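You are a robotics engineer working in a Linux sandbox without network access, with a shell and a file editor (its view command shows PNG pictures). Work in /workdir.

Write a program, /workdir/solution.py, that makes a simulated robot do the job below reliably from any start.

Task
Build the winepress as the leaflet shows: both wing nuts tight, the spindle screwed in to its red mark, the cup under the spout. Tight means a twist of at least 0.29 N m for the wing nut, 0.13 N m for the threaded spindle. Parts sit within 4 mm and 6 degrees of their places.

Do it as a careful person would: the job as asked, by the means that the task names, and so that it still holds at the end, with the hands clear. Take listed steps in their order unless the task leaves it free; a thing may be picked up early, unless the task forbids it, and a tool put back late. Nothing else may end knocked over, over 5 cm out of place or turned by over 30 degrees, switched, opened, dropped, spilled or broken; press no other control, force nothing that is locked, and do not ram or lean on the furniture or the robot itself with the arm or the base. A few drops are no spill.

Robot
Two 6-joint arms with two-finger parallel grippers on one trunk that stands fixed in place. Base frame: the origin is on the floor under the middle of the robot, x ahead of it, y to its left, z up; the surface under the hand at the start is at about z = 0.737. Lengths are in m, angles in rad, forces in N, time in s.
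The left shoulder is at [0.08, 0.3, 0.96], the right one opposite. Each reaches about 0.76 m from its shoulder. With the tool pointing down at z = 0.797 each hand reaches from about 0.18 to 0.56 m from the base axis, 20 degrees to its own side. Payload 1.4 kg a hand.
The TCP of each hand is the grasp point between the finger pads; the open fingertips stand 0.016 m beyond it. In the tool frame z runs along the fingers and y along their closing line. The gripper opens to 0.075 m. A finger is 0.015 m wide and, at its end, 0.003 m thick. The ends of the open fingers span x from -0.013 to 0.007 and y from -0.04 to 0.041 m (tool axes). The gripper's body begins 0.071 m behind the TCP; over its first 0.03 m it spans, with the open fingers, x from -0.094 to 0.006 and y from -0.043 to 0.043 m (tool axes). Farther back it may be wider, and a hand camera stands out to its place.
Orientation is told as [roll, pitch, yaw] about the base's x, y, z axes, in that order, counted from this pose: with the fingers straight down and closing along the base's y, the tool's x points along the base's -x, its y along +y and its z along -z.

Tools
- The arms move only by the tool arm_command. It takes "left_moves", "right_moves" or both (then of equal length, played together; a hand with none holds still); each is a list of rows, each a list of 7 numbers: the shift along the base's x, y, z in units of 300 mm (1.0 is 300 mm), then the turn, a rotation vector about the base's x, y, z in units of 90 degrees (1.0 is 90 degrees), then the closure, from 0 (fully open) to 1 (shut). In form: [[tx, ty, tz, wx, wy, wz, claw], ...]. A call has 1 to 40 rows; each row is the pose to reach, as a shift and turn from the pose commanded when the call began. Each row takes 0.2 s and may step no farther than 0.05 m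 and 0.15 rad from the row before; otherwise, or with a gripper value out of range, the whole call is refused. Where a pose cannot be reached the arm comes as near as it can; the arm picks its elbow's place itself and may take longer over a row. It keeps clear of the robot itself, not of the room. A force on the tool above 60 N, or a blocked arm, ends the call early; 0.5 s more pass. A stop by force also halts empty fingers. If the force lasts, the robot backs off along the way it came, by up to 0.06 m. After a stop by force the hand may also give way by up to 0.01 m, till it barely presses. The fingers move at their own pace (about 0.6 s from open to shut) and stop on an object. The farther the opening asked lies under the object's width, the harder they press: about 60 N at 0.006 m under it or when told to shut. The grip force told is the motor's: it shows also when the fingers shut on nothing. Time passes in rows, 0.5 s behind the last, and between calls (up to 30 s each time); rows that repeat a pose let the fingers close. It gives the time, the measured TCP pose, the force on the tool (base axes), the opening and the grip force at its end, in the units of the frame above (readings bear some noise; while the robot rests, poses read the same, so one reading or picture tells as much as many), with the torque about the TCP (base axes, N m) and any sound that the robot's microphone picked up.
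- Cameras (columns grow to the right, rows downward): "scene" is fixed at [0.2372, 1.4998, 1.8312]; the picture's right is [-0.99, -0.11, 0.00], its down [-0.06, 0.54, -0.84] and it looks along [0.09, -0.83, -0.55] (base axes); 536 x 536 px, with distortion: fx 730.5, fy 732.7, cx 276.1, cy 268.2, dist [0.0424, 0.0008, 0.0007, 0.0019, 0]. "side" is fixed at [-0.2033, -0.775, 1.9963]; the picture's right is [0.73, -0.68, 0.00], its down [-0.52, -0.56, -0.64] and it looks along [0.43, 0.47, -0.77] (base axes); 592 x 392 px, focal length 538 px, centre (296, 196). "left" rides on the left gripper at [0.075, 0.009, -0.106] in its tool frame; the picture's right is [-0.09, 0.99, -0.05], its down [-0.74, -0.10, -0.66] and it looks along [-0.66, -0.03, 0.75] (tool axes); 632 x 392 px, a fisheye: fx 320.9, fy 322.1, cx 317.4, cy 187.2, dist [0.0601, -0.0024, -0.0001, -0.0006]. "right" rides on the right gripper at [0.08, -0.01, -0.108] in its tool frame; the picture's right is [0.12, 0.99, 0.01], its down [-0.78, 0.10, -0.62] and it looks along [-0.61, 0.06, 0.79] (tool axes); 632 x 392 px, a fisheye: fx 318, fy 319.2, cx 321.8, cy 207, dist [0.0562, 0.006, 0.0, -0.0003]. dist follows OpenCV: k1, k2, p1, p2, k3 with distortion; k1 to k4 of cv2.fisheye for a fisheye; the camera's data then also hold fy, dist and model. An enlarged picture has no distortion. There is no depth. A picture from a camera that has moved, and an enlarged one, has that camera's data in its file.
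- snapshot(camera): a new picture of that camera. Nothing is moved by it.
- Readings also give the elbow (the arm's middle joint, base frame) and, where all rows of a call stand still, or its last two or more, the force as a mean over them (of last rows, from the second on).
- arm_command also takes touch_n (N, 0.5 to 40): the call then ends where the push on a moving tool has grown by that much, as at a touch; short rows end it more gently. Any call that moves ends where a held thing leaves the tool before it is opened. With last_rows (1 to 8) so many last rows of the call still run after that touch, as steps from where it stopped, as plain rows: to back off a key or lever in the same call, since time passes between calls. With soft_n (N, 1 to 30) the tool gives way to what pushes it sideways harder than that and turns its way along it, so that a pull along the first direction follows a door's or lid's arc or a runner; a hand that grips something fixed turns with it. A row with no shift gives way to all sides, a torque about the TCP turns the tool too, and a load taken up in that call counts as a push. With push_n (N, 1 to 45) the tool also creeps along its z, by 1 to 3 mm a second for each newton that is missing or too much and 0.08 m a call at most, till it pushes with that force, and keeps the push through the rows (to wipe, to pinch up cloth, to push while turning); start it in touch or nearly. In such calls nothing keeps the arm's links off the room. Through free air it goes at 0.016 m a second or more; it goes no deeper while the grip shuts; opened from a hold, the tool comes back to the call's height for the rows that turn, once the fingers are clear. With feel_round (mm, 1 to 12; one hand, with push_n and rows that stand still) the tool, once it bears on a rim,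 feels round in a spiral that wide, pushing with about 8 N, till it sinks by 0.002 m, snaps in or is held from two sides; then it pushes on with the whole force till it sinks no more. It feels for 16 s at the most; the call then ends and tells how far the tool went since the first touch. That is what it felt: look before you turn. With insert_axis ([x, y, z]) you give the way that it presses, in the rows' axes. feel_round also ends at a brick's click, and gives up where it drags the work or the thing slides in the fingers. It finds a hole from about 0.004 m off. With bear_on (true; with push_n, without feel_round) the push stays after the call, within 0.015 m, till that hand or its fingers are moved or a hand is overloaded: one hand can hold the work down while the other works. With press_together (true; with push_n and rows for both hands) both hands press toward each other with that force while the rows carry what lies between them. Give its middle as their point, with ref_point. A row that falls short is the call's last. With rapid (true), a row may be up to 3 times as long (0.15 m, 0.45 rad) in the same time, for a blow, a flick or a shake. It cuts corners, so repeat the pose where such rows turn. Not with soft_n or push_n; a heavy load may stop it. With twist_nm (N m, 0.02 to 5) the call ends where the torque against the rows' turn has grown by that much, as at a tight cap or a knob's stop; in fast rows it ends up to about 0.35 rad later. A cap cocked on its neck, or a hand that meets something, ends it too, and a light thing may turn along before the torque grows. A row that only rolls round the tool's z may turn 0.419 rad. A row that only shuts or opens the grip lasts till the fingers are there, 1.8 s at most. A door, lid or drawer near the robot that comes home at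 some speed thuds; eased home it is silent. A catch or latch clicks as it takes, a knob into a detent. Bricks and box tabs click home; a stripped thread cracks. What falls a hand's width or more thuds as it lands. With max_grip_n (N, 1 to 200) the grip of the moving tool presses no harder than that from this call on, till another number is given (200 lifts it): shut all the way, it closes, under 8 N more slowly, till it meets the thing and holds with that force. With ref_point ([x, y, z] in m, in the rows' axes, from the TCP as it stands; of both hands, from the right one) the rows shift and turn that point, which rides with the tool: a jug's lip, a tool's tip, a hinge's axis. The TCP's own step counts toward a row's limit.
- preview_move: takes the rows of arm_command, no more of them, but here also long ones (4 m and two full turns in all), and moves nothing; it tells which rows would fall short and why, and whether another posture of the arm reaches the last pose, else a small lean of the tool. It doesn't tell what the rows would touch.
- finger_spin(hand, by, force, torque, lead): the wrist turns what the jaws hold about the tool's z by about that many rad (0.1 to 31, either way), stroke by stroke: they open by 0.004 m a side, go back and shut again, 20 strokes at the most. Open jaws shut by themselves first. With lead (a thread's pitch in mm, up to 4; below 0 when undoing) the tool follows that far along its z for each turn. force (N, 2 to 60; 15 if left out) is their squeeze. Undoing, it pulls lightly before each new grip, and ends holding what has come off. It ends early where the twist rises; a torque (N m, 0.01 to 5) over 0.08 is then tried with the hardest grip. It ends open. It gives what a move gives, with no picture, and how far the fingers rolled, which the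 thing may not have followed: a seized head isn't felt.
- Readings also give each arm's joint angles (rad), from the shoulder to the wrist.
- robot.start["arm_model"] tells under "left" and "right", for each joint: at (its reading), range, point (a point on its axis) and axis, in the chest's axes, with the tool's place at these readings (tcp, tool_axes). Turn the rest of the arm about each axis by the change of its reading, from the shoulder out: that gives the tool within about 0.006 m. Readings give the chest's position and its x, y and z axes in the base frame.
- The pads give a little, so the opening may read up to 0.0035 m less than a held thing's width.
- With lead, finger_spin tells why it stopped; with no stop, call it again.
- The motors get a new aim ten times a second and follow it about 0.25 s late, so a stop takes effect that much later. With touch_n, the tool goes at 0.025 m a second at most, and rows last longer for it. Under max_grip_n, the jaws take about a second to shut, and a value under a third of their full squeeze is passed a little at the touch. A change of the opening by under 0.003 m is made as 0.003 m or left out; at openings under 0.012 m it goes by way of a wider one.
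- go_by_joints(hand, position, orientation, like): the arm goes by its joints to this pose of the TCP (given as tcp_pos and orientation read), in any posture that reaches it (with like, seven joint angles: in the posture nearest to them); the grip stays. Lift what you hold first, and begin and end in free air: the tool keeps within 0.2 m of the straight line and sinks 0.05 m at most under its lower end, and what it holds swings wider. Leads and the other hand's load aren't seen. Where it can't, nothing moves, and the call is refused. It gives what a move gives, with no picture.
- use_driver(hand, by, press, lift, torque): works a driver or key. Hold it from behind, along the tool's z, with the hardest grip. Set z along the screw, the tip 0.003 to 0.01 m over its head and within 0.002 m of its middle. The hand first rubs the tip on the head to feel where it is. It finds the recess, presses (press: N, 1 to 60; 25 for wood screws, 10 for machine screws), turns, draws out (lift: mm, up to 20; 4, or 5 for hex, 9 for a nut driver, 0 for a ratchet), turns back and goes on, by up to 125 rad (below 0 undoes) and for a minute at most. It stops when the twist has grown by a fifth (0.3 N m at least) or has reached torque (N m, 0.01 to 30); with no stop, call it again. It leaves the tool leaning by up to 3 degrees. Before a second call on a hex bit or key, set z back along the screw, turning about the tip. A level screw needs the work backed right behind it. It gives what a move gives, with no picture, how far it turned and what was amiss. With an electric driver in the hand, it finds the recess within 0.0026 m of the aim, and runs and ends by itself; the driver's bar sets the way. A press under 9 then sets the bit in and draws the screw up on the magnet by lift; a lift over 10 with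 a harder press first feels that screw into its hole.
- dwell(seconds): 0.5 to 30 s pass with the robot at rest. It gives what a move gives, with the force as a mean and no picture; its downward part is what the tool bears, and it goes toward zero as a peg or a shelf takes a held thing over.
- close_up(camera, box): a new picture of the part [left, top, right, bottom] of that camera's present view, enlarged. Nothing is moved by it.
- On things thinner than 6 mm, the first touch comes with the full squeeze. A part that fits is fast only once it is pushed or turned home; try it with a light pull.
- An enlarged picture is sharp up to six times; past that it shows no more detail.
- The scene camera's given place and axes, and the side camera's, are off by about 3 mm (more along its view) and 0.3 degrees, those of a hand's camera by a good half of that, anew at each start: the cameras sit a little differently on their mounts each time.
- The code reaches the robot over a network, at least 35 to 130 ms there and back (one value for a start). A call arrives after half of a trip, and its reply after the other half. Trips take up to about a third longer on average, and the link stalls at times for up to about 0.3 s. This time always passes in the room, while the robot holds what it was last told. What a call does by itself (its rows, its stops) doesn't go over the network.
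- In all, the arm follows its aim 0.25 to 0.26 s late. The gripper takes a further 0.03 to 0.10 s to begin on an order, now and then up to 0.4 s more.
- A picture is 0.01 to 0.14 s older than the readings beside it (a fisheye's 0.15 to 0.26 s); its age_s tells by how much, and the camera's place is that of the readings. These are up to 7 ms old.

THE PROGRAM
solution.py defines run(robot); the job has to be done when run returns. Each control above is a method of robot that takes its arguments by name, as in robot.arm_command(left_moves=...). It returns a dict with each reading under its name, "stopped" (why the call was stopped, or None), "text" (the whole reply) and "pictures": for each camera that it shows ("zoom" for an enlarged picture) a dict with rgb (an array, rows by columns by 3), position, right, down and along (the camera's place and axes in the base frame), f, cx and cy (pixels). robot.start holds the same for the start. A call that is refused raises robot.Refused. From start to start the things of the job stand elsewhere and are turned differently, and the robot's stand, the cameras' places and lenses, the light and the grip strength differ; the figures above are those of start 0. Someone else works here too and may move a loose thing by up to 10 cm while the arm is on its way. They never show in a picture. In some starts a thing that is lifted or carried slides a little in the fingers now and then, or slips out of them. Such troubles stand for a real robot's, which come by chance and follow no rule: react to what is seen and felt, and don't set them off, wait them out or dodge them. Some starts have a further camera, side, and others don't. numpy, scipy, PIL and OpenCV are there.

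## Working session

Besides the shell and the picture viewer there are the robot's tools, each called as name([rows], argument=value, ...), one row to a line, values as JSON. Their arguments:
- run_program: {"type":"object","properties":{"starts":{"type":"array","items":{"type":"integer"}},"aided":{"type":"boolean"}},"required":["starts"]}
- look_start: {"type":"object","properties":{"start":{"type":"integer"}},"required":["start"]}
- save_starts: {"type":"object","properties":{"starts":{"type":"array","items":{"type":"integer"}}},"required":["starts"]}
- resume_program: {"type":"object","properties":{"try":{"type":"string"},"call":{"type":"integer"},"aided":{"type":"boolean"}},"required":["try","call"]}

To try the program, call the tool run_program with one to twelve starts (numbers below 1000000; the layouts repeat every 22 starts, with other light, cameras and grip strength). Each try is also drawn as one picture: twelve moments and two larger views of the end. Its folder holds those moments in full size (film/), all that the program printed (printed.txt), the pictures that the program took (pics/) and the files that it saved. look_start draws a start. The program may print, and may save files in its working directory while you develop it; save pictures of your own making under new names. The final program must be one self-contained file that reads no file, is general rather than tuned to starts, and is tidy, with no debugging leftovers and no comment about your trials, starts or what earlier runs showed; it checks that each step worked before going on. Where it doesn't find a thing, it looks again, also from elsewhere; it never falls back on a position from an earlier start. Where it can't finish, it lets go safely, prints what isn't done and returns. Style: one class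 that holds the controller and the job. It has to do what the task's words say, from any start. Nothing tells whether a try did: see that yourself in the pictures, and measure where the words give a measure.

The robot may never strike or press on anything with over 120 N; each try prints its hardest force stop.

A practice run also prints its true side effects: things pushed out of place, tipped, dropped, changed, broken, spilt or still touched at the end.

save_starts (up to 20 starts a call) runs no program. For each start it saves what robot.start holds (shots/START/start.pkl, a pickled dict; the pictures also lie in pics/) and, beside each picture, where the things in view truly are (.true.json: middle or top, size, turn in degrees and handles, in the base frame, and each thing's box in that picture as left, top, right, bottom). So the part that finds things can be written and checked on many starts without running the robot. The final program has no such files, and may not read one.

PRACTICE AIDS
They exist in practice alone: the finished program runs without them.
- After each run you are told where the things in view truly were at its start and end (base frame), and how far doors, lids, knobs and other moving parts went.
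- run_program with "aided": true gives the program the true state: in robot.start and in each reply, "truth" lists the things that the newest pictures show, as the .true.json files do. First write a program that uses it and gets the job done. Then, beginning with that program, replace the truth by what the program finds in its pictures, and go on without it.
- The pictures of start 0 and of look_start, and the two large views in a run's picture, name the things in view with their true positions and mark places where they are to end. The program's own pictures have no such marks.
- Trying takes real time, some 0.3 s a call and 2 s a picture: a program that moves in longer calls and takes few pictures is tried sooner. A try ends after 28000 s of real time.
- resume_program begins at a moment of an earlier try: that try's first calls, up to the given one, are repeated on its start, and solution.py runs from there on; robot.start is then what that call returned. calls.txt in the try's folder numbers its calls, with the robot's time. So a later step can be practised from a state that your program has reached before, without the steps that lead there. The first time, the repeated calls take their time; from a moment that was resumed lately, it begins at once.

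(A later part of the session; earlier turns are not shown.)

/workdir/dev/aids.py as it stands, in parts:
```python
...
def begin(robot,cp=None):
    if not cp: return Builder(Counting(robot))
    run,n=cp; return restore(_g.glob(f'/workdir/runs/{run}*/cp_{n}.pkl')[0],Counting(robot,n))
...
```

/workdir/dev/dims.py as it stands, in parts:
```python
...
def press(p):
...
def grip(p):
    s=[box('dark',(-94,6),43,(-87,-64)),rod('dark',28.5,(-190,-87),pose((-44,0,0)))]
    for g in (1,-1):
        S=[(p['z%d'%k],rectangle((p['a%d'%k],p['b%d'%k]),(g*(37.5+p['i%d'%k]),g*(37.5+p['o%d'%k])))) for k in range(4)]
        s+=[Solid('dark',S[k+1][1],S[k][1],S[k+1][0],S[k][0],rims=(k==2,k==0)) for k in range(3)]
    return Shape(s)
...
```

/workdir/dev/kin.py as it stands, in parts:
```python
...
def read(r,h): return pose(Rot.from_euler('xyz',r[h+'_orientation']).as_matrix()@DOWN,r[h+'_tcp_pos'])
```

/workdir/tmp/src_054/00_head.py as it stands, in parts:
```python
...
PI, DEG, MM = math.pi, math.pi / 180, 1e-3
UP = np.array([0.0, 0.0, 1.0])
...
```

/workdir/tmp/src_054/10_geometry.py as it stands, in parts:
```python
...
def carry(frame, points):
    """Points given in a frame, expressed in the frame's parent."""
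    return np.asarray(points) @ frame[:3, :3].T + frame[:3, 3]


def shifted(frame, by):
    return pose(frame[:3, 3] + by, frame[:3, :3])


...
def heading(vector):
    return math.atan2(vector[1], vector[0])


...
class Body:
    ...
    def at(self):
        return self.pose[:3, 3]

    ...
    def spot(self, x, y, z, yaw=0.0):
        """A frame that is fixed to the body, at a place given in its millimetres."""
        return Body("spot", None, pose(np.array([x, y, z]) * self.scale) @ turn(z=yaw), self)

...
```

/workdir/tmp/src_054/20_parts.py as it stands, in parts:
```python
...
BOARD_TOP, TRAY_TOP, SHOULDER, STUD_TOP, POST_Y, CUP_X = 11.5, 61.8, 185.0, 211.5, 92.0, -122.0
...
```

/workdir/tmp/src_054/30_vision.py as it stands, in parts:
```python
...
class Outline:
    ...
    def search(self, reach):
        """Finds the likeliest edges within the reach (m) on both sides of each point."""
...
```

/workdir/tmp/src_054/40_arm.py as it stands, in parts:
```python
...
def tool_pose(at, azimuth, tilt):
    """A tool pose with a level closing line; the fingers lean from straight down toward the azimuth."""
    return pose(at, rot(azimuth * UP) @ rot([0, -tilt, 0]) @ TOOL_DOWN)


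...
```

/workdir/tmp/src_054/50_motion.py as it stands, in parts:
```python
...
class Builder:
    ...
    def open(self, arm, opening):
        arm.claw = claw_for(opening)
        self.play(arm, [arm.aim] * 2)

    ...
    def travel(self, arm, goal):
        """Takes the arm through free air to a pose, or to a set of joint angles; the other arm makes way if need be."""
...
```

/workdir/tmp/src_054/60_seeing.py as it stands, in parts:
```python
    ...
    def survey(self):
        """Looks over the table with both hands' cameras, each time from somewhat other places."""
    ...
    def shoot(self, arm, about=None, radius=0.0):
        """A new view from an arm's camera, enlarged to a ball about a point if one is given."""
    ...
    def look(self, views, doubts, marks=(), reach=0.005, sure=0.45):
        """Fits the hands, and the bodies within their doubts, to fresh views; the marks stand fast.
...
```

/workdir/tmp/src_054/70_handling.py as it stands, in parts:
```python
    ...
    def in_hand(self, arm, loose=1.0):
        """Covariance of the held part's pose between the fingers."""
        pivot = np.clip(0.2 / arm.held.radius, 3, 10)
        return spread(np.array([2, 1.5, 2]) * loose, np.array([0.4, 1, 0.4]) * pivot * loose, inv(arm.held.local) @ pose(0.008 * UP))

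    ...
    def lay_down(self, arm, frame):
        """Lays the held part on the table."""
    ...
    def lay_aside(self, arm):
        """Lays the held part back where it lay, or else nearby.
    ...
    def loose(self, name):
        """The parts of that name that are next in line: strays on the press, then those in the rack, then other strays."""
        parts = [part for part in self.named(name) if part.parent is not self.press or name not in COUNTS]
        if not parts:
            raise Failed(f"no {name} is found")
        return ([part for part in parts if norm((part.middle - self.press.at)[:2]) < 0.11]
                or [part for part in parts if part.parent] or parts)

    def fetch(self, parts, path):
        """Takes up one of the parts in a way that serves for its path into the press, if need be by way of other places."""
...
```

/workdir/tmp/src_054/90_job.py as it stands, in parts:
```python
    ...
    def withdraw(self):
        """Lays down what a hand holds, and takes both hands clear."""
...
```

```bash
cd /workdir && cat > dev/nutstat.py <<'EOF'
import glob,re,sys
rows=[]
for f in sorted(glob.glob('/workdir/runs/0[45]*_start*/log.txt')):
    run=f.split('/')[3]
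    if int(run[:3])<int(sys.argv[1]): continue
    L=open(f).read().split('\n'); i=0
    for i,l in enumerate(L):
        m=re.search(r'plan wing nut (.*?); (.*?);',l)
        if not m: continue
        a,b=m.groups(); final=b=='-' or (a!='-' and float(a.split()[0])<float(b.split()[0]))
        closed=hand=None; out=[]; seeks=[]
        for x in L[i+1:]:
            if 'plan wing nut' in x: out.append('laid'); break
            if x.startswith('closed'): closed=x[7:]
            if x.startswith('in hand'): hand=x[8:]
            if x.startswith('seek'): seeks.append(x.split('|')[0].split()[-1])
            if x.startswith('thread'): out.append('T'+x.split()[2])
            if x.startswith('sweep'): out.append('OK'); break
            if 'Trying' in x: out.append(x.split(':')[1].replace('the ','').replace('wing nut','')[:24]); break
        rows.append((final,run.replace('start',''),(a if final else b).split()[1:4:2],closed,hand,seeks,out))
for fin in (True,):
    R=[r for r in rows if r[0]==fin and r[4]]
    R.sort(key=lambda r:abs(float(r[4].split('|')[1].split()[0])))
    for r in R: print(r[1],r[2][0][0],r[2][1],'%.1f'%(float(r[3].split()[0])-float(r[3].split()[1])),'['+r[3].split('[')[1].split('|')[0]+']',r[4],len(r[5]),r[5][0] if r[5] else '',r[5][-1] if r[5] else '',*r[6])
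import collections
print(collections.Counter((r[0],r[6][-1] if r[6] else '') for r in rows))
EOF
python3 dev/nutstat.py 49
```

```text
054_71 l 48 -1.1 [-2.7 0.2 -7.3] [-3.6 -0.1 -8.9|-0.1 7.7 -1.0] 3 -2.7 -5.5 T-0.2 OK
053_48 l 96 -0.8 [-0.7 0.4 -5.0] [-0.2 0.1 -5.9|-0.2 0.4 0.9] 2 -2.6 -5.7 T-0.3 OK
049_39 r 80 -1.1 [-2.7 -1.3 -2.7] [-0.4 -0.2 -1.6|0.3 -7.2 -0.5] 1 -5.4 -5.4 T1.8 OK
053_61 r 80 -1.3 [-3.9 -2.5 -3.4] [-2.2 0.2 -2.0|-0.3 -7.3 -0.7] 9 -2.8 -4.1 T1.6 OK
054_74 l 80 -1.3 [-5.0 -1.7 -2.6] [-1.3 -0.1 -2.3|-0.4 -8.2 -1.6] 1 -6.1 -6.1 T-0.8 OK
054_99 r 88 -1.4 [-1.2 0.0 -4.6] [0.9 0.0 -5.2|0.4 -7.0 0.9] 2 -3.8 -4.5 T1.3 OK
053_82 r 80 -0.9 [-3.8 -0.0 -2.3] [-2.5 0.1 -2.4|0.5 -1.8 -0.8] 1 -6.9 -6.9 T-0.5 OK
049_39 r 72 -0.8 [-1.7 3.4 -4.5] [2.9 -0.1 -5.0|0.6 -8.0 3.0] 8 -3.4 -5.7 T1.9  right arm was stopped o
053_76 l 96 -1.2 [-2.0 0.2 -2.9] [-2.0 0.1 -2.9|0.6 -1.4 0.4] 1 -4.0 -4.0 T1.3 OK
054_69 r 72 -1.4 [-3.9 -1.3 -4.8] [2.6 -0.1 -3.7|-0.7 -9.2 -3.9] 7 9.9 10.4   slipped out of fingers
054_69 r 80 -1.4 [-6.0 -1.1 -4.0] [-0.4 0.2 0.2|0.9 -6.6 -0.4] 6 -3.1 -4.0 T3.9  right hand meets someth
054_74 l 72 -1.3 [-5.6 -0.2 -6.6] [-1.1 -0.0 -6.3|-1.0 -15.6 0.4] 0     sits askew in fingers.
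053_77 r 88 -0.9 [-3.7 -0.3 -2.6] [-2.7 0.3 -0.4|1.1 -1.1 -0.2] 1 -4.4 -4.4 T1.1 OK
054_72 r 64 -1.2 [-2.7 1.2 -3.6] [-0.7 0.3 -2.7|1.1 -3.6 -0.2] 0     has turned in fingers.
053_59 r 96 -1.0 [0.3 -1.2 -6.3] [0.8 -0.3 -5.2|-1.2 0.4 -0.3] 2 -2.0 -5.9 T0.3 OK
053_61 r 64 -1.6 [-1.4 -0.9 -5.0] [0.2 -0.5 -5.5|-1.2 -5.0 -0.1] 1 -4.5 -4.5 T1.6 OK
053_59 r 80 -1.0 [-5.0 -3.7 -2.5] [4.6 0.3 -2.3|1.5 -14.2 -3.1] 2 -3.4 -5.4 T0.5 OK
053_77 r 88 -0.9 [-0.4 0.2 -4.1] [0.1 0.5 -4.0|1.7 0.7 1.2] 8 -2.9 -4.4 T1.7 OK
049_30 r 64 -1.1 [-4.4 0.8 -7.4] [-1.2 0.5 -4.1|1.8 -2.1 0.4] 0     slipped out of fingers
054_99 l 80 -1.0 [-3.2 -0.7 -3.7] [2.2 -0.6 -3.0|-1.8 -6.2 -2.2] 2 -3.6 -4.7 T0.6 OK
054_74 l 72 -0.9 [-5.3 -0.3 -6.1] [-4.6 -0.4 -6.7|-2.4 -2.2 -0.1] 0     slipped out of fingers
049_30 r 72 -1.9 [-1.2 2.5 -5.5] [2.9 -0.6 -6.2|-2.5 -8.5 -2.9] 3 -3.9 -5.1   slipped out of fingers
053_78 r 64 -1.1 [-2.1 -2.0 -5.7] [-0.5 0.9 -4.5|3.3 -6.5 0.3] 1 -5.2 -5.2 T-0.3 OK
053_84 r 64 -1.8 [-3.9 2.9 -4.6] [-2.0 -1.4 -1.6|-3.5 -4.6 5.5] 1 -4.6 -4.6   slipped out of fingers
049_32 l 80 -1.3 [-1.8 0.5 -4.0] [-0.4 -1.9 -1.9|-4.9 -7.4 -0.3] 1 -4.5 -4.5 T1.6 OK
054_72 r 80 -1.2 [-2.0 1.3 -4.5] [0.7 -1.2 -3.7|-5.1 -6.6 0.2] 0     has turned in fingers.
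053_76 r 88 -0.8 [-0.1 -1.7 -5.3] [2.7 1.5 -3.4|5.7 0.5 2.3] 4 -3.0 -4.0 T2.0 OK
054_88 r 88 -1.1 [-1.6 0.9 -5.0] [1.4 -1.8 -4.0|-6.5 -8.2 -4.0] 2 -1.8 -5.1 T0.3 OK
053_48 r 72 -1.8 [-4.0 0.2 -4.7] [2.0 2.5 -4.5|7.6 -8.2 3.6] 1 -5.5 -5.5 T-0.1 OK
053_78 r 80 -1.1 [-0.7 -0.1 -5.2] [-0.9 2.2 -3.8|7.6 -1.6 1.3] 1 -6.6 -6.6 T-0.2 OK
054_71 r 88 -1.3 [0.3 2.9 -4.7] [2.7 -2.3 -5.0|-7.8 -6.6 -0.4] 0     slipped out of fingers
054_74 r 88 -1.7 [-2.2 -2.1 -5.7] [0.6 2.3 -4.0|8.2 -0.1 1.2] 0     slipped out of fingers
054_72 r 88 -1.5 [0.4 -0.2 -6.5] [-1.8 -2.3 -4.8|-8.3 1.5 -2.3] 1 -4.8 -4.8 T0.7 OK
054_73 r 88 -1.7 [-2.2 0.9 -4.7] [-1.2 2.6 -3.7|8.5 0.2 2.5] 2 -2.3 -4.8 T1.1 OK
053_84 r 88 -1.8 [-1.8 -0.9 -3.7] [-2.3 2.4 -3.2|8.6 -0.3 4.1] 2 -2.1 -4.7   slipped out of fingers
054_73 l 96 -1.3 [-1.9 3.6 -3.8] [1.4 -2.8 -3.9|-9.1 -0.5 0.9] 4 -2.7 -4.8 T1.2 OK
049_30 l 88 -1.5 [-2.0 1.4 -5.6] [-0.3 -2.7 -3.9|-9.2 -0.2 -2.4] 2 -4.0 -6.3 T-0.2 OK
053_82 r 88 -1.3 [-0.2 1.0 -5.5] [0.5 -2.7 -5.2|-9.2 0.5 -1.8] 1 -5.4 -5.4 T-0.5 OK
054_88 r 72 -1.2 [-6.7 -0.2 -5.3] [2.8 2.4 -4.7|9.2 -10.5 3.6] 2 -3.0 -5.1 T0.2 OK
049_32 r 96 -1.3 [0.1 -0.2 -6.1] [0.2 -2.7 -5.0|-9.3 0.2 -1.6] 2 -2.7 -4.3   slipped out of fingers
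049_29 l 96 -1.3 [-1.4 3.3 -3.4] [1.6 -2.8 -3.6|-10.0 -1.4 -0.0] 2 -1.8 -4.6 T1.1 OK
054_72 r 72 -1.2 [-2.6 -0.3 -4.5] [2.0 2.9 -5.5|10.1 -8.8 4.9] 7 -3.8 -3.2  right hand meets someth
049_29 r 96 -1.3 [-0.7 -0.8 -5.8] [-0.4 2.8 -4.7|10.3 0.3 1.4] 2 -3.6 -5.0 T1.0 OK
Counter({(False, 'laid'): 30, (True, 'OK'): 28, (True, '  slipped out of fingers'): 10, (True, ' no way to take  to its '): 5, (True, '  is not where it was.'): 2, (True, ' right hand meets someth'): 2, (True, '  has turned in fingers.'): 2, (False, '  is not properly betwee'): 2, (True, ' right arm was stopped o'): 1, (False, '  is not where it was.'): 1, (False, ' no way to take  to its '): 1, (True, '  is not properly betwee'): 1, (True, '  sits askew in fingers.'): 1})
```

```bash
cd /workdir && cat > dev/slides.py <<'EOF'
import glob,re,sys,numpy as np
for f in sorted(glob.glob('/workdir/runs/0[45]*_start*/log.txt')):
    run=f.split('/')[3]
    if int(run[:3])<int(sys.argv[1]): continue
    L=open(f).read().split('\n'); ev=[]; name='';n=0
    V=lambda s:np.array([float(x) for x in re.findall(r'-?\d+\.\d',s)])
    for i,l in enumerate(L):
        m=re.search(r'plan (\w+)',l)
        if m: name=m.group(1)[:4]
        if l.startswith('closed'): c=V(l[l.index('['):]); n+=1; state='lift'
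        if l.startswith('in hand'):
            h=V(l); state='carry'; d=h[:3]-c[:3]
            if np.linalg.norm(d[[0,2]])>3 and name in('stav',) : ev.append(f'{name}:lift{d.round(0)}')
            for x in L[i+1:i+12]:
                if 'left the tool' in x or 'Trying' in x: break
                m=re.search(r'look\d+ \w\[.*?\] (....)(\[.*?\])',x)
                if m:
                    d=V(m.group(2))
                    if np.linalg.norm(d[:3])>2.5 or np.linalg.norm(d[3:])>4: ev.append(f'{name}:carry{np.linalg.norm(d[:3]):.0f}mm{np.linalg.norm(d[3:]):.0f}d')
                    state='press'
                    break
        if 'left the tool' in l: ev.append(f'{name}:SLIP-{state}'+re.search(r'row (\d+)',l).group(1)+('thud' if 'thud' in l else ''))
    print(run.replace('start',''),n,*ev)
EOF
python3 dev/slides.py 43 | cut -c1-260
```

```text
043_23 2 foot:carry3mm1d
043_24 17 stav:carry3mm2d stav:carry3mm3d stav:carry3mm2d wing:carry1mm4d wing:SLIP-press5 wing:SLIP-press4 wing:SLIP-press5 wing:SLIP-press3 wing:SLIP-press5 wing:SLIP-press5
043_37 26 stav:carry3mm2d stav:lift[-2. -1. -2.] stav:carry4mm0d stav:carry3mm1d top:carry6mm12d top:carry3mm2d spin:carry3mm1d
043_44 22 stav:lift[-2.  1. -3.] stav:lift[-4. -0.  1.] stav:carry6mm6d stav:carry6mm5d stav:carry4mm2d stav:carry6mm4d stav:carry3mm3d stav:lift[-2. -0. -2.] stav:carry3mm1d wing:carry4mm0d wing:carry1mm6d
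044_23 19 stav:carry11mm8d stav:carry3mm5d
044_25 23 stav:carry3mm4d stav:carry9mm7d stav:carry5mm2d stav:carry3mm2d wing:carry1mm4d wing:carry2mm9d wing:SLIP-press25 wing:SLIP-press1
044_26 23 stav:carry3mm4d stav:carry3mm2d stav:carry7mm5d stav:carry4mm4d stav:carry3mm4d stav:carry3mm3d wing:SLIP-press8 wing:SLIP-press8
044_31 25 stav:carry8mm6d stav:carry3mm2d stav:carry4mm3d
044_33 13 stav:lift[-1.  0. -3.] stav:carry3mm2d stav:carry4mm3d
045_28 7 foot:SLIP-carry6 foot:carry5mm9d
045_29 2 foot:carry3mm1d
045_30 6
045_32 8
045_39 7
045_40 4 foot:SLIP-press4 foot:carry4mm1d
045_41 7
045_45 2
047_30 16 stav:carry4mm1d stav:lift[-3.  0.  2.] stav:carry5mm6d stav:carry3mm1d
047_45 1
048_28 24 stav:carry3mm3d stav:SLIP-carry6 stav:carry3mm2d stav:carry3mm3d stav:lift[ 2. -0. -2.] stav:carry4mm1d stav:carry4mm6d stav:carry3mm4d stav:carry3mm3d stav:carry3mm2d top:carry4mm5d wing:carry2mm6d
048_29 8 stav:carry8mm8d stav:carry3mm3d stav:carry3mm3d stav:carry3mm3d
048_30 22 stav:lift[ 1.  1. -4.] stav:carry3mm0d stav:carry3mm1d stav:carry7mm7d beam:SLIP-press2 beam:carry2mm6d wing:carry1mm5d
048_45 26 stav:lift[-3.  0. -2.] stav:lift[-1.  0.  3.] stav:carry7mm4d stav:SLIP-press4 stav:carry6mm4d stav:carry4mm3d wing:carry3mm2d wing:SLIP-carry4 wing:SLIP-press7 wing:SLIP-press2 wing:SLIP-press2
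049_29 21 stav:carry5mm6d stav:carry4mm4d stav:carry4mm2d stav:carry3mm2d stav:lift[-3.  0.  1.] plat:carry3mm2d wing:carry1mm4d wing:SLIP-press6 wing:SLIP-press9 wing:SLIP-press9 wing:SLIP-press3 wing:SLIP-press2
049_30 23 stav:lift[-2. -1. -3.] stav:carry6mm6d stav:carry3mm3d wing:carry3mm4d wing:carry1mm9d wing:SLIP-press16 wing:SLIP-carry3 wing:SLIP-carry7
049_32 21 stav:carry5mm5d stav:carry5mm6d stav:carry6mm3d stav:carry3mm4d stav:carry3mm2d stav:carry3mm1d wing:carry4mm6d wing:SLIP-press2 wing:SLIP-press2 wing:SLIP-press2 wing:SLIP-press10
049_39 23 stav:carry3mm3d stav:carry4mm1d wing:carry1mm5d wing:carry4mm3d wing:carry3mm3d wing:carry1mm7d spin:carry2mm5d
053_102 0
053_48 22 stav:carry4mm3d stav:lift[-2.  1.  2.] stav:carry4mm2d stav:carry3mm3d wing:carry3mm1d
053_51 0
053_52 1 foot:SLIP-press9
053_59 24 stav:carry6mm4d stav:carry5mm3d stav:carry3mm2d stav:carry4mm2d wing:carry2mm7d
053_61 22 stav:carry3mm2d stav:carry3mm1d stav:carry3mm3d stav:carry3mm3d stav:carry5mm4d wing:carry2mm9d wing:carry2mm4d
053_66 17 stav:carry3mm3d stav:carry4mm2d stav:carry3mm3d stav:carry4mm6d stav:carry3mm2d
053_76 24 stav:lift[14.  1.  6.] stav:carry3mm4d stav:carry6mm3d stav:carry3mm2d
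053_77 22 stav:lift[-4. -1.  0.] stav:carry8mm7d stav:lift[-3. -0.  2.] stav:carry5mm6d stav:carry4mm4d wing:SLIP-press3
053_78 26 stav:lift[-3.  0.  1.] stav:carry9mm9d stav:carry3mm3d stav:lift[-3. -1.  1.] stav:carry6mm8d stav:lift[-3.  0. -2.] stav:carry13mm11d stav:lift[-3. -0.  1.] stav:carry10mm8d stav:lift[-3. -1.  2.] stav:carry4mm6d stav:carry4mm1d plat:SLIP-carry6thud
053_82 25 stav:carry3mm3d stav:carry3mm1d stav:lift[-3. -1.  0.] stav:carry8mm7d stav:carry3mm3d
053_84 25 stav:carry3mm4d stav:carry3mm2d stav:lift[-4. -1. -1.] stav:carry3mm1d stav:carry3mm1d plat:carry3mm1d wing:carry1mm6d wing:SLIP-press9 wing:SLIP-press12
054_124 15 stav:carry4mm4d stav:lift[-4. -1.  1.]
054_69 23 foot:SLIP-lift6 foot:carry3mm3d stav:carry4mm3d stav:carry4mm4d stav:carry3mm2d stav:carry5mm4d stav:carry3mm1d stav:carry3mm3d stav:carry3mm2d stav:carry3mm2d wing:SLIP-press5 wing:carry4mm2d wing:carry1mm9d wing:SLIP-press7
054_71 19 stav:carry3mm1d stav:lift[ 0. -0. -3.] stav:carry5mm2d stav:carry3mm2d stav:carry4mm2d wing:SLIP-lift6 wing:carry1mm6d wing:SLIP-carry10thud
054_72 27 stav:lift[9. 1. 2.] wing:SLIP-press5 wing:carry3mm8d
054_73 21 foot:carry3mm1d stav:carry3mm3d stav:carry3mm1d spin:carry3mm2d spin:SLIP-press1
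054_74 22 stav:carry4mm5d plat:carry3mm1d wing:SLIP-carry16thud wing:SLIP-carry4 wing:SLIP-carry4
054_88 21 stav:carry4mm4d wing:carry1mm6d wing:carry4mm10d wing:SLIP-press3
054_99 21 stav:lift[-3. -1. -0.] stav:carry3mm3d stav:carry5mm4d wing:carry2mm5d wing:carry2mm6d
```

```bash
cd /workdir && grep -B8 -A2 "held thing left" runs/054_start71/log.txt | cut -c1-130; grep -B7 "1268 heard" runs/054_start74/log.txt | cut -c1-130; grep -n "def finger_solids" -A16 src/*.py | cut -d- -f3- | cut -c1-170;  grep -n "def paced" -A12 src/40_arm.py | cut -c1-170
```

```text
## set the beam real 1298: call 707 t=915.2
   leg [-10.89   0.6   -2.69]
   leg [ 0.46 -3.11 -0.83]
wing nut 1.5 0 [0.332, -0.241, 0.736]; plan wing nut 2.6 right 90 72 0; -;
   leg [ 0.26 -1.68 -0.43]
  look714 r[-0.5 0.5 -0.5|-0.2 -0.2 -0.1] wing[0.0 0.1 -1.0|0.0 0.7 0.1] 73/63
  look716 r[0.0 -0.4 -0.4|0.0 -0.0 0.1] wing[0.0 -0.0 0.5|0.0 0.5 0.1] 73/66
closed 40.9 42.0 [-0.7 0.4 -4.6|0.1 -0.5 -0.4]
  [720 stopped in row 6 (right hand): the held thing left the tool; =m]
Trying to tighten the left wing nut: the wing nut slipped out of the fingers.
## FAIL: call 720 t=937.1
--
wing nut 1.29 0 [0.325, 0.06, 0.736]; plan wing nut 1.6 right 90 88 0; -;
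   leg [ 2.96  6.41 -4.11]
   leg [ 2.98 -1.58  1.86]
  look1090 r[2.2 -0.4 1.8|-0.0 0.6 -0.1] wing[-1.9 -0.0 0.5|0.1 7.3 1.1] 65/62
  look1092 r[-0.3 -0.2 0.5|0.0 0.1 -0.1] wing[0.0 -0.1 1.1|0.0 0.9 0.2] 64/61
closed 40.7 42.0 [0.3 2.9 -4.7|-0.6 -0.3 0.2]
  look1098 r[0.0 0.0 0.0|0.0 0.0 0.0] wing[0.7 1.0 -0.6|6.0 -0.4 7.8] 63/63
in hand [2.7 -2.3 -5.0|-7.8 -6.6 -0.4]
  [1099 heard: thud, thud stopped in row 10 (right hand): the held thing left the tool; =m]
travel: the wing nut slipped out of the fingers
Trying to tighten the right wing nut: the wing nut slipped out of the fingers.
wing nut 0.96 0.0 [0.535, -0.297, 0.738]; plan wing nut 1.4 right 90 88 0; -;
   leg [ 0.05 -0.3  -1.53]
  look1258 r[0.1 0.1 0.1|-0.0 0.1 0.0] wing[2.3 -0.1 0.8|0.1 -3.7 -0.5] 52/52 52/52 52/52
  look1260 r[-0.1 -0.2 0.1|0.0 0.0 -0.0] wing[-0.8 0.1 -0.8|0.0 1.7 0.2] 54/54 54/54 54/54
closed 42.8 44.5 [-2.2 -2.1 -5.7|0.5 -0.5 0.3]
  look1267 r[0.0 0.0 0.0|0.0 0.0 0.0] wing[-0.4 1.2 -1.7|0.2 0.8 -8.3] 65/65
in hand [0.6 2.3 -4.0|8.2 -0.1 1.2]
  [1268 heard: thud stopped in row 16 (right hand): the held thing left the tool; =m]
src/20_parts.py:109:def finger_solids(opening, sections=FINGER):
    solids = []
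    for side in (1, -1):
        cuts = [rectangle((x0, x1), (side * (opening / 2 + inner), side * (opening / 2 + outer)))
                for _, x0, x1, inner, outer in sections]
        solids += [Solid("dark", cuts[k + 1], cuts[k], sections[k + 1][0], sections[k][0], rims=(False, k == 0))
                   for k in range(len(sections) - 1)]
    return solids


@functools.lru_cache(None)
def gripper_shape(opening):
    return Shape(finger_solids(opening) + [box("dark", (-94, 6), 43, (-87, -66)),
                                           rod("dark", 29, (-200, -87), pose((-44, 0, 0)))])


@functools.lru_cache(None)
199:    def paced(self, corners):
200-        """Joint angles along straight lines through the corners, a row apart, starting and ending gently."""
201-        fine = np.vstack([np.linspace(first, last, 7) for first, last in zip(corners, corners[1:])])
202-        tools = [self.forward(joints) for joints in fine]
203-        steps = np.array([offset(first, last) for first, last in zip(tools, tools[1:])])
204-        rows = np.r_[0, np.cumsum(np.maximum(norm(steps[:, :3], axis=1) / 0.036, norm(steps[:, 3:], axis=1) / 0.125))]
205-        marks = np.r_[0, np.cumsum([0.5] + [1] * int(rows[-1]) + [0.5])]
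206-        return list(np.array([np.interp(marks / marks[-1] * rows[-1], rows, column) for column in fine.T]).T)
207-
208-    def balls(self, joints, opening, load=None):
209-        """Balls (x, y, z, radius) that fill the arm, the gripper, its camera and its load."""
210-        (shoulder, elbow, pitch, centre), wrist, tool = self.links(joints + self.joint_errors(joints))
211-        stalk = np.linspace([-0.012, 0, -0.12], self.mount[:3, 3] - 0.011 * self.mount[:3, 2], 9)
```

```bash
cd /workdir && grep -n "^FINGER" -B2 -A3 src/20_parts.py | cut -c1-200; python3 - <<'EOF'
from PIL import Image
import glob
ims=[]
for f in ['runs/054_start71/rec/p1098.png','runs/054_start74/rec/p1267.png','runs/054_start74/rec/p1260.png','runs/054_start71/rec/p716.png']:
    im=Image.open(f); ims.append(im.crop((230,110,430,260)).resize((600,450),Image.BICUBIC))
o=Image.new('RGB',(1200,900))
for k,i in enumerate(ims): o.paste(i,((k%2)*600,(k//2)*450))
o.save('tmp/m1.png')
EOF
```

```text
103-
104-# Sections of a finger: z, its span along x, and how far its inner and outer faces lie beyond the opening.
105:FINGER = [(16, -5, 4.9, 0, 2.9), (-9, -28, 5.2, 0.6, 7.1), (-42, -57.5, 5.6, 2.7, 20.2), (-54, -80, 5.8, 3.4, 24.8),
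106-          (-66, -94, 6, 4, 26)]
107-
108-
```

View /workdir/tmp/m1.png

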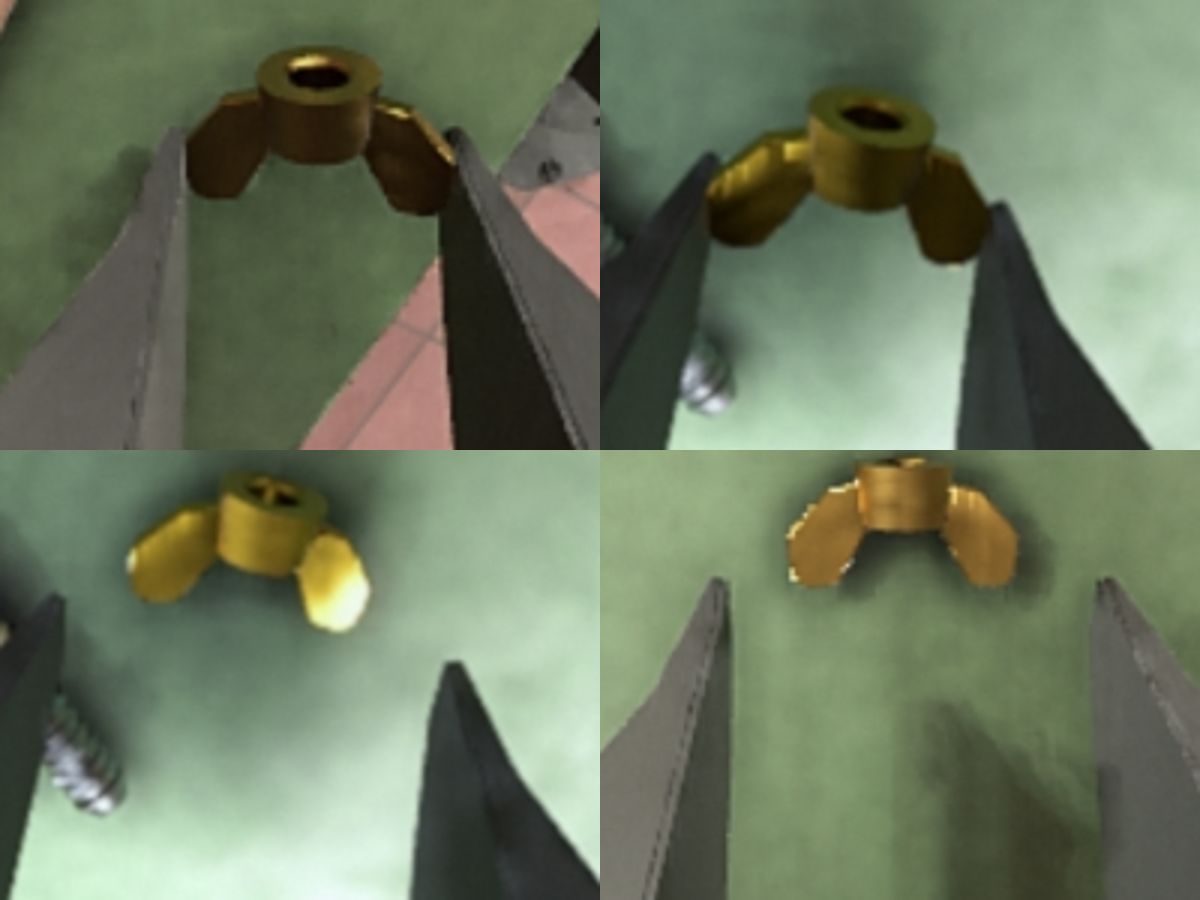

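```bash
cd /workdir; grep -n '"block"\|"cup"\|"leaflet"' src/20_parts.py | cut -c1-200; grep -n "def grips" -A4 src/40_arm.py; grep -n "def claw_for" -A4 src/*.py; cat > dev/x10.py <<'EOF'
FORCES=(200,20,10); RAISE=1.0
def run(robot):
    import traceback
    b=begin(robot); out=sys.stdout; sys.stdout=open('log.txt','w'); F=[200]; t0=time.time()
    real=robot.arm_command
    class R:
        start=robot.start; Refused=robot.Refused
        def __getattr__(s,k): return (lambda **a: real(**a,max_grip_n=F[0])) if k=='arm_command' else getattr(robot,k)
    b.robot.r=R()
    b.survey(); path=[b.press.spot(0,-POST_Y,z) for z in (STUD_TOP,STUD_TOP-6)]
    k0=int(abs(b.press.at[0])*1e4)
    for k in range(6):
        try:
            F[0]=FORCES[(k+k0)%3]
            move=b.fetch(b.loose('wing nut'),path); arm=move.arm; nut=arm.held
            def state():
                b.look([b.shoot(arm,nut.middle,0.035)],{nut:b.in_hand(arm,0.5)},reach=0.003)
                tips=carry(nut.local,np.array([[20.8,0,16.4],[-20.8,0,16.4]])*b.scale)/MM
                return f'x {tips[0,0]:.1f} {tips[1,0]:.1f} d {16-tips[0,2]:.1f} {16-tips[1,2]:.1f} g {math.degrees(math.acos(-nut.local[2,2])):.0f} w {arm.opening/MM:.1f} N {arm.squeeze:.0f}'
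            print('RES',F[0],arm.grip.tilt,round(math.degrees(math.acos(arm.lay[2,2]))),'|',state()); start=arm.hand.pose
            for j in range(2):
                up=shifted(tool_pose(start[:3,3],heading(start[:3,3]-arm.base),35*DEG),0.03*UP)
                b.travel(arm,up); b.robot.dwell(seconds=10); b.travel(arm,start)
                print('RES      ',state())
            b.mishaps[arm,arm.grip]+=1; g=arm.grip; b.lay_aside(arm); b.mishaps.clear()
            if arm.held: b.lay_down(arm,arm.lay)
        except Exception as e:
            print('RES FAIL',F[0],b.robot.n,e)
            if not isinstance(e,Failed): traceback.print_exc(file=sys.stdout)
            try: b.withdraw(); b.survey()
            except Exception as e: print('RES FAIL2',e)
    sys.stdout=out; print('real',round(time.time()-t0))
EOF
python3 dev/build.py dev/x10.py
```

```text
72:    "cup": Shape([rod("enamel", (23.9, 26), (0, 41.6))], [rod("enamel", 23.8, (3, 41.6), **TOP_RIM)]),
73:    "block": Shape([box("rack", 28, 28, (0, 36))]),
74:    "leaflet": Shape([Solid("paper", *[[(0, 0), (215, 0), (160, 278)]] * 2, -223, 223, turn(x=PI / 2))]),
84:          "block": [(0, 0), (90, 0)]}
85:FALLEN = {"beam": [(90, 0)], "cup": [(87, 0)], "plate": [(126, 0)]}
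86:PERIOD = {"press": PI / 2, "leaflet": PI / 2, "top ring": 0, "plate": 0, "cup": 0, "wing nut": 2 * PI, "spindle": 2 * PI}
93:        middle = carry(frame, SHAPES[name].middle) * (name != "leaflet")
132:    def grips(self):
133-        """Whether something keeps the jaws from closing as far as they are told."""
134-        return self.opening > (1 - self.claw) * FULL_OPENING + 0.003
135-
136-    @property
src/40_arm.py:12:def claw_for(opening):
src/40_arm.py-13-    return float(np.clip(1 - opening / FULL_OPENING, 0, 1))
src/40_arm.py-14-
src/40_arm.py-15-
src/40_arm.py-16-def camera_pose(picture):
2693 lines
```

run_program(starts=[71,74,72,88,99,73])

```text
start 71: the program ran to its end; ended at 558 s after 256 calls; force stops 0; side effects: none; picture: runs/055_start71/film.png
truly, at the start (base frame, m): slotted foot ring middle [0.649, 0.254, 0.739], turned 109.0 degrees; beech stave middle [0.438, 0.356, 0.774], turned -166.0 degrees; beech stave middle [0.449, 0.312, 0.774], turned -166.0 degrees; beech stave middle [0.46, 0.268, 0.774], turned -166.0 degrees; beech stave middle [0.471, 0.224, 0.774], turned -166.0 degrees; beech stave middle [0.481, 0.18, 0.774], turned -166.0 degrees; beech stave middle [0.497, 0.371, 0.774], turned -166.0 degrees; beech stave middle [0.508, 0.327, 0.774], turned -166.0 degrees; beech stave middle [0.519, 0.282, 0.774], turned -164.0 degrees; beech stave middle [0.529, 0.238, 0.774], turned -166.0 degrees; beech stave middle [0.54, 0.194, 0.774], turned -166.0 degrees; grooved top ring middle [0.58, -0.244, 0.738], turned 120.0 degrees; pressing plate middle [0.578, 0.479, 0.761], turned -42.0 degrees; cross beam middle [0.613, -0.385, 0.743], turned 18.0 degrees; juice cup middle [0.333, -0.107, 0.752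], turned 146.0 degrees; wing nut middle [0.328, 0.062, 0.738], turned -149.0 degrees
truly, at the end (base frame, m): slotted foot ring middle [0.649, 0.254, 0.739], turned 109.0 degrees; beech stave middle [0.438, 0.356, 0.774], turned -166.0 degrees; beech stave middle [0.449, 0.312, 0.774], turned -166.0 degrees; beech stave middle [0.46, 0.268, 0.774], turned -166.0 degrees; beech stave middle [0.471, 0.224, 0.774], turned -166.0 degrees; beech stave middle [0.481, 0.18, 0.774], turned -166.0 degrees; beech stave middle [0.497, 0.371, 0.774], turned -166.0 degrees; beech stave middle [0.508, 0.327, 0.774], turned -166.0 degrees; beech stave middle [0.519, 0.282, 0.774], turned -164.0 degrees; beech stave middle [0.529, 0.238, 0.774], turned -166.0 degrees; beech stave middle [0.54, 0.194, 0.774], turned -166.0 degrees; grooved top ring middle [0.58, -0.244, 0.738], turned 120.0 degrees; pressing plate middle [0.578, 0.479, 0.761], turned -42.0 degrees; cross beam middle [0.613, -0.385, 0.743], turned 18.0 degrees; juice cup middle [0.333, -0.107, 0.752], turned 146.0 degrees; wing nut middle [0.328, 0.062, 0.738], turned -149.0 degrees
real 536

start 74: the program ran to its end; ended at 993 s after 436 calls; force stops 0; side effects: none; picture: runs/055_start74/film.png
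truly, at the start (base frame, m): slotted foot ring middle [0.75, -0.341, 0.743], turned 86.0 degrees; beech stave middle [0.405, 0.436, 0.78], turned 177.0 degrees; beech stave middle [0.403, 0.388, 0.78], turned 177.0 degrees; beech stave middle [0.401, 0.34, 0.78], turned 177.0 degrees; beech stave middle [0.399, 0.292, 0.78], turned 177.0 degrees; beech stave middle [0.396, 0.244, 0.78], turned 178.0 degrees; beech stave middle [0.469, 0.433, 0.78], turned 177.0 degrees; beech stave middle [0.467, 0.385, 0.78], turned 177.0 degrees; beech stave middle [0.465, 0.337, 0.78], turned 177.0 degrees; beech stave middle [0.463, 0.289, 0.78], turned 177.0 degrees; beech stave middle [0.46, 0.241, 0.78], turned 177.0 degrees; grooved top ring middle [0.719, 0.282, 0.742], turned -173.0 degrees; pressing plate middle [0.598, 0.447, 0.765], turned 42.0 degrees; cross beam middle [0.528, -0.212, 0.746], turned -176.0 degrees; juice cup middle [0.387, 0.021, 0.756], turned 98.0 degrees; wing nut middle [0.466, -0.47, 0.74], turned -131.0 degrees
truly, at the end (base frame, m): slotted foot ring middle [0.75, -0.341, 0.743], turned 86.0 degrees; beech stave middle [0.405, 0.436, 0.78], turned 177.0 degrees; beech stave middle [0.403, 0.388, 0.78], turned 177.0 degrees; beech stave middle [0.401, 0.34, 0.78], turned 177.0 degrees; beech stave middle [0.399, 0.292, 0.78], turned 177.0 degrees; beech stave middle [0.396, 0.244, 0.78], turned 178.0 degrees; beech stave middle [0.469, 0.433, 0.78], turned 177.0 degrees; beech stave middle [0.467, 0.385, 0.78], turned 177.0 degrees; beech stave middle [0.465, 0.337, 0.78], turned 177.0 degrees; beech stave middle [0.463, 0.289, 0.78], turned 177.0 degrees; beech stave middle [0.46, 0.241, 0.78], turned 177.0 degrees; grooved top ring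 middle [0.719, 0.282, 0.742], turned -173.0 degrees; pressing plate middle [0.598, 0.447, 0.765], turned 42.0 degrees; cross beam middle [0.528, -0.212, 0.746], turned -176.0 degrees; juice cup middle [0.387, 0.021, 0.756], turned 98.0 degrees; wing nut middle [0.483, -0.535, 0.741], turned -13.0 degrees
real 952

start 72: the program ran to its end; ended at 588 s after 256 calls; force stops 0; side effects: the hand isn't clear of winepress nut0; picture: runs/055_start72/film.png
truly, at the start (base frame, m): slotted foot ring middle [0.753, -0.347, 0.754], turned 43.0 degrees; beech stave middle [0.412, 0.364, 0.787], turned 173.0 degrees; beech stave middle [0.405, 0.32, 0.787], turned 172.0 degrees; beech stave middle [0.398, 0.276, 0.787], turned 171.0 degrees; beech stave middle [0.392, 0.233, 0.787], turned 173.0 degrees; beech stave middle [0.385, 0.189, 0.787], turned 171.0 degrees; beech stave middle [0.47, 0.355, 0.787], turned 171.0 degrees; beech stave middle [0.463, 0.311, 0.787], turned 171.0 degrees; beech stave middle [0.457, 0.267, 0.787], turned 174.0 degrees; beech stave middle [0.45, 0.224, 0.787], turned 171.0 degrees; beech stave middle [0.443, 0.18, 0.787], turned -6.0 degrees; grooved top ring middle [0.6, 0.183, 0.753], turned 24.0 degrees; pressing plate middle [0.609, 0.421, 0.774], turned -167.0 degrees; cross beam middle [0.553, -0.55, 0.756], turned 115.0 degrees; juice cup middle [0.403, -0.057, 0.765], turned -141.0 degrees; wing nut middle [0.44, -0.272, 0.751], turned 0.0 degrees
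truly, at the end (base frame, m): slotted foot ring middle [0.753, -0.347, 0.754], turned 43.0 degrees; beech stave middle [0.412, 0.364, 0.787], turned 173.0 degrees; beech stave middle [0.405, 0.32, 0.787], turned 172.0 degrees; beech stave middle [0.398, 0.276, 0.787], turned 171.0 degrees; beech stave middle [0.392, 0.233, 0.787], turned 173.0 degrees; beech stave middle [0.385, 0.189, 0.787], turned 171.0 degrees; beech stave middle [0.47, 0.355, 0.787], turned 171.0 degrees; beech stave middle [0.463, 0.311, 0.787], turned 171.0 degrees; beech stave middle [0.457, 0.267, 0.787], turned 174.0 degrees; beech stave middle [0.45, 0.224, 0.787], turned 171.0 degrees; beech stave middle [0.443, 0.18, 0.787], turned -6.0 degrees; grooved top ring middle [0.6, 0.183, 0.753], turned 24.0 degrees; pressing plate middle [0.609, 0.421, 0.774], turned -167.0 degrees; cross beam middle [0.553, -0.55, 0.756], turned 115.0 degrees; juice cup middle [0.403, -0.057, 0.765], turned -141.0 degrees; wing nut middle [0.492, -0.268, 0.756], turned 89.0 degrees
real 638

start 88: the program ran to its end; ended at 573 s after 242 calls; force stops 0; side effects: the hand isn't clear of winepress nut1; picture: runs/055_start88/film.png
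truly, at the start (base frame, m): slotted foot ring middle [0.61, -0.369, 0.746], turned -87.0 degrees; beech stave middle [0.31, 0.303, 0.78], turned -175.0 degrees; beech stave middle [0.314, 0.259, 0.78], turned -175.0 degrees; beech stave middle [0.318, 0.215, 0.78], turned -175.0 degrees; beech stave middle [0.321, 0.171, 0.78], turned -175.0 degrees; beech stave middle [0.325, 0.127, 0.78], turned -175.0 degrees; beech stave middle [0.368, 0.308, 0.78], turned -175.0 degrees; beech stave middle [0.372, 0.264, 0.78], turned -175.0 degrees; beech stave middle [0.376, 0.22, 0.78], turned -174.0 degrees; beech stave middle [0.38, 0.176, 0.78], turned -178.0 degrees; beech stave middle [0.384, 0.133, 0.78], turned -175.0 degrees; grooved top ring middle [0.509, 0.173, 0.745], turned 171.0 degrees; pressing plate middle [0.529, 0.411, 0.767], turned 93.0 degrees; cross beam middle [0.527, -0.538, 0.749], turned -176.0 degrees; juice cup middle [0.664, -0.101, 0.758], turned 17.0 degrees; wing nut middle [0.377, -0.396, 0.744], turned -101.0 degrees
truly, at the end (base frame, m): slotted foot ring middle [0.61, -0.369, 0.746], turned -87.0 degrees; beech stave middle [0.31, 0.303, 0.78], turned -175.0 degrees; beech stave middle [0.314, 0.259, 0.78], turned -175.0 degrees; beech stave middle [0.318, 0.215, 0.78], turned -175.0 degrees; beech stave middle [0.321, 0.171, 0.78], turned -175.0 degrees; beech stave middle [0.325, 0.127, 0.78], turned -175.0 degrees; beech stave middle [0.368, 0.308, 0.78], turned -175.0 degrees; beech stave middle [0.372, 0.264, 0.78], turned -175.0 degrees; beech stave middle [0.376, 0.22, 0.78], turned -174.0 degrees; beech stave middle [0.38, 0.176, 0.78], turned -178.0 degrees; beech stave middle [0.384, 0.133, 0.78], turned -175.0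 degrees; grooved top ring middle [0.509, 0.173, 0.745], turned 171.0 degrees; pressing plate middle [0.529, 0.411, 0.767], turned 93.0 degrees; cross beam middle [0.527, -0.538, 0.749], turned -176.0 degrees; juice cup middle [0.664, -0.101, 0.758], turned 17.0 degrees; wing nut middle [0.377, -0.396, 0.744], turned -101.0 degrees
real 561

start 99: the program ran to its end; ended at 566 s after 243 calls; force stops 0; side effects: none; picture: runs/055_start99/film.png
truly, at the start (base frame, m): slotted foot ring middle [0.686, -0.266, 0.756], turned 14.0 degrees; beech stave middle [0.329, 0.3, 0.79], turned -174.0 degrees; beech stave middle [0.334, 0.256, 0.79], turned -174.0 degrees; beech stave middle [0.338, 0.211, 0.79], turned 6.0 degrees; beech stave middle [0.343, 0.167, 0.79], turned -174.0 degrees; beech stave middle [0.348, 0.123, 0.79], turned -174.0 degrees; beech stave middle [0.388, 0.306, 0.79], turned -174.0 degrees; beech stave middle [0.393, 0.262, 0.79], turned -174.0 degrees; beech stave middle [0.397, 0.217, 0.79], turned -174.0 degrees; beech stave middle [0.402, 0.173, 0.79], turned -174.0 degrees; beech stave middle [0.406, 0.129, 0.79], turned -174.0 degrees; grooved top ring middle [0.587, 0.188, 0.755], turned -30.0 degrees; pressing plate middle [0.513, 0.397, 0.776], turned -95.0 degrees; cross beam middle [0.611, -0.477, 0.759], turned -166.0 degrees; juice cup middle [0.317, -0.001, 0.768], turned 72.0 degrees; wing nut middle [0.352, -0.109, 0.754], turned -83.0 degrees
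truly, at the end (base frame, m): slotted foot ring middle [0.686, -0.266, 0.756], turned 14.0 degrees; beech stave middle [0.329, 0.3, 0.79], turned -174.0 degrees; beech stave middle [0.334, 0.256, 0.79], turned -174.0 degrees; beech stave middle [0.338, 0.211, 0.79], turned 6.0 degrees; beech stave middle [0.343, 0.167, 0.79], turned -174.0 degrees; beech stave middle [0.348, 0.123, 0.79], turned -174.0 degrees; beech stave middle [0.388, 0.306, 0.79], turned -174.0 degrees; beech stave middle [0.393, 0.262, 0.79], turned -174.0 degrees; beech stave middle [0.397, 0.217, 0.79], turned -174.0 degrees; beech stave middle [0.402, 0.173, 0.79], turned -174.0 degrees; beech stave middle [0.406, 0.129, 0.79], turned -174.0 degrees; grooved top ring middle [0.587, 0.188, 0.755], turned -30.0 degrees; pressing plate middle [0.513, 0.397, 0.776], turned -95.0 degrees; cross beam middle [0.611, -0.477, 0.759], turned -166.0 degrees; juice cup middle [0.317, -0.001, 0.768], turned 72.0 degrees; wing nut middle [0.352, -0.109, 0.754], turned -83.0 degrees
real 532

start 73: the program ran to its end; ended at 531 s after 228 calls; force stops 0; side effects: none; picture: runs/055_start73/film.png
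truly, at the start (base frame, m): slotted foot ring middle [0.698, -0.131, 0.752], turned 116.0 degrees; beech stave middle [0.378, 0.499, 0.786], turned -171.0 degrees; beech stave middle [0.385, 0.454, 0.786], turned -171.0 degrees; beech stave middle [0.392, 0.41, 0.786], turned -171.0 degrees; beech stave middle [0.399, 0.365, 0.786], turned -171.0 degrees; beech stave middle [0.407, 0.321, 0.786], turned -171.0 degrees; beech stave middle [0.437, 0.508, 0.786], turned -171.0 degrees; beech stave middle [0.445, 0.464, 0.786], turned -171.0 degrees; beech stave middle [0.452, 0.419, 0.786], turned -171.0 degrees; beech stave middle [0.459, 0.375, 0.786], turned -171.0 degrees; beech stave middle [0.466, 0.33, 0.786], turned -171.0 degrees; grooved top ring middle [0.65, 0.408, 0.751], turned 103.0 degrees; pressing plate middle [0.417, 0.664, 0.773], turned -32.0 degrees; cross beam middle [0.486, -0.137, 0.755], turned 80.0 degrees; juice cup middle [0.369, 0.053, 0.764], turned -137.0 degrees; wing nut middle [0.399, -0.241, 0.75], turned -24.0 degrees
truly, at the end (base frame, m): slotted foot ring middle [0.698, -0.131, 0.752], turned 116.0 degrees; beech stave middle [0.378, 0.499, 0.786], turned -171.0 degrees; beech stave middle [0.385, 0.454, 0.786], turned -171.0 degrees; beech stave middle [0.392, 0.41, 0.786], turned -171.0 degrees; beech stave middle [0.399, 0.365, 0.786], turned -171.0 degrees; beech stave middle [0.407, 0.321, 0.786], turned -171.0 degrees; beech stave middle [0.437, 0.508, 0.786], turned -171.0 degrees; beech stave middle [0.445, 0.464, 0.786], turned -171.0 degrees; beech stave middle [0.452, 0.419, 0.786], turned -171.0 degrees; beech stave middle [0.459, 0.375, 0.786], turned -171.0 degrees; beech stave middle [0.466, 0.33, 0.786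], turned -171.0 degrees; grooved top ring middle [0.65, 0.408, 0.751], turned 103.0 degrees; pressing plate middle [0.417, 0.664, 0.773], turned -32.0 degrees; cross beam middle [0.486, -0.137, 0.755], turned 80.0 degrees; juice cup middle [0.369, 0.053, 0.764], turned -137.0 degrees; wing nut middle [0.399, -0.241, 0.75], turned -24.0 degrees
real 506
```

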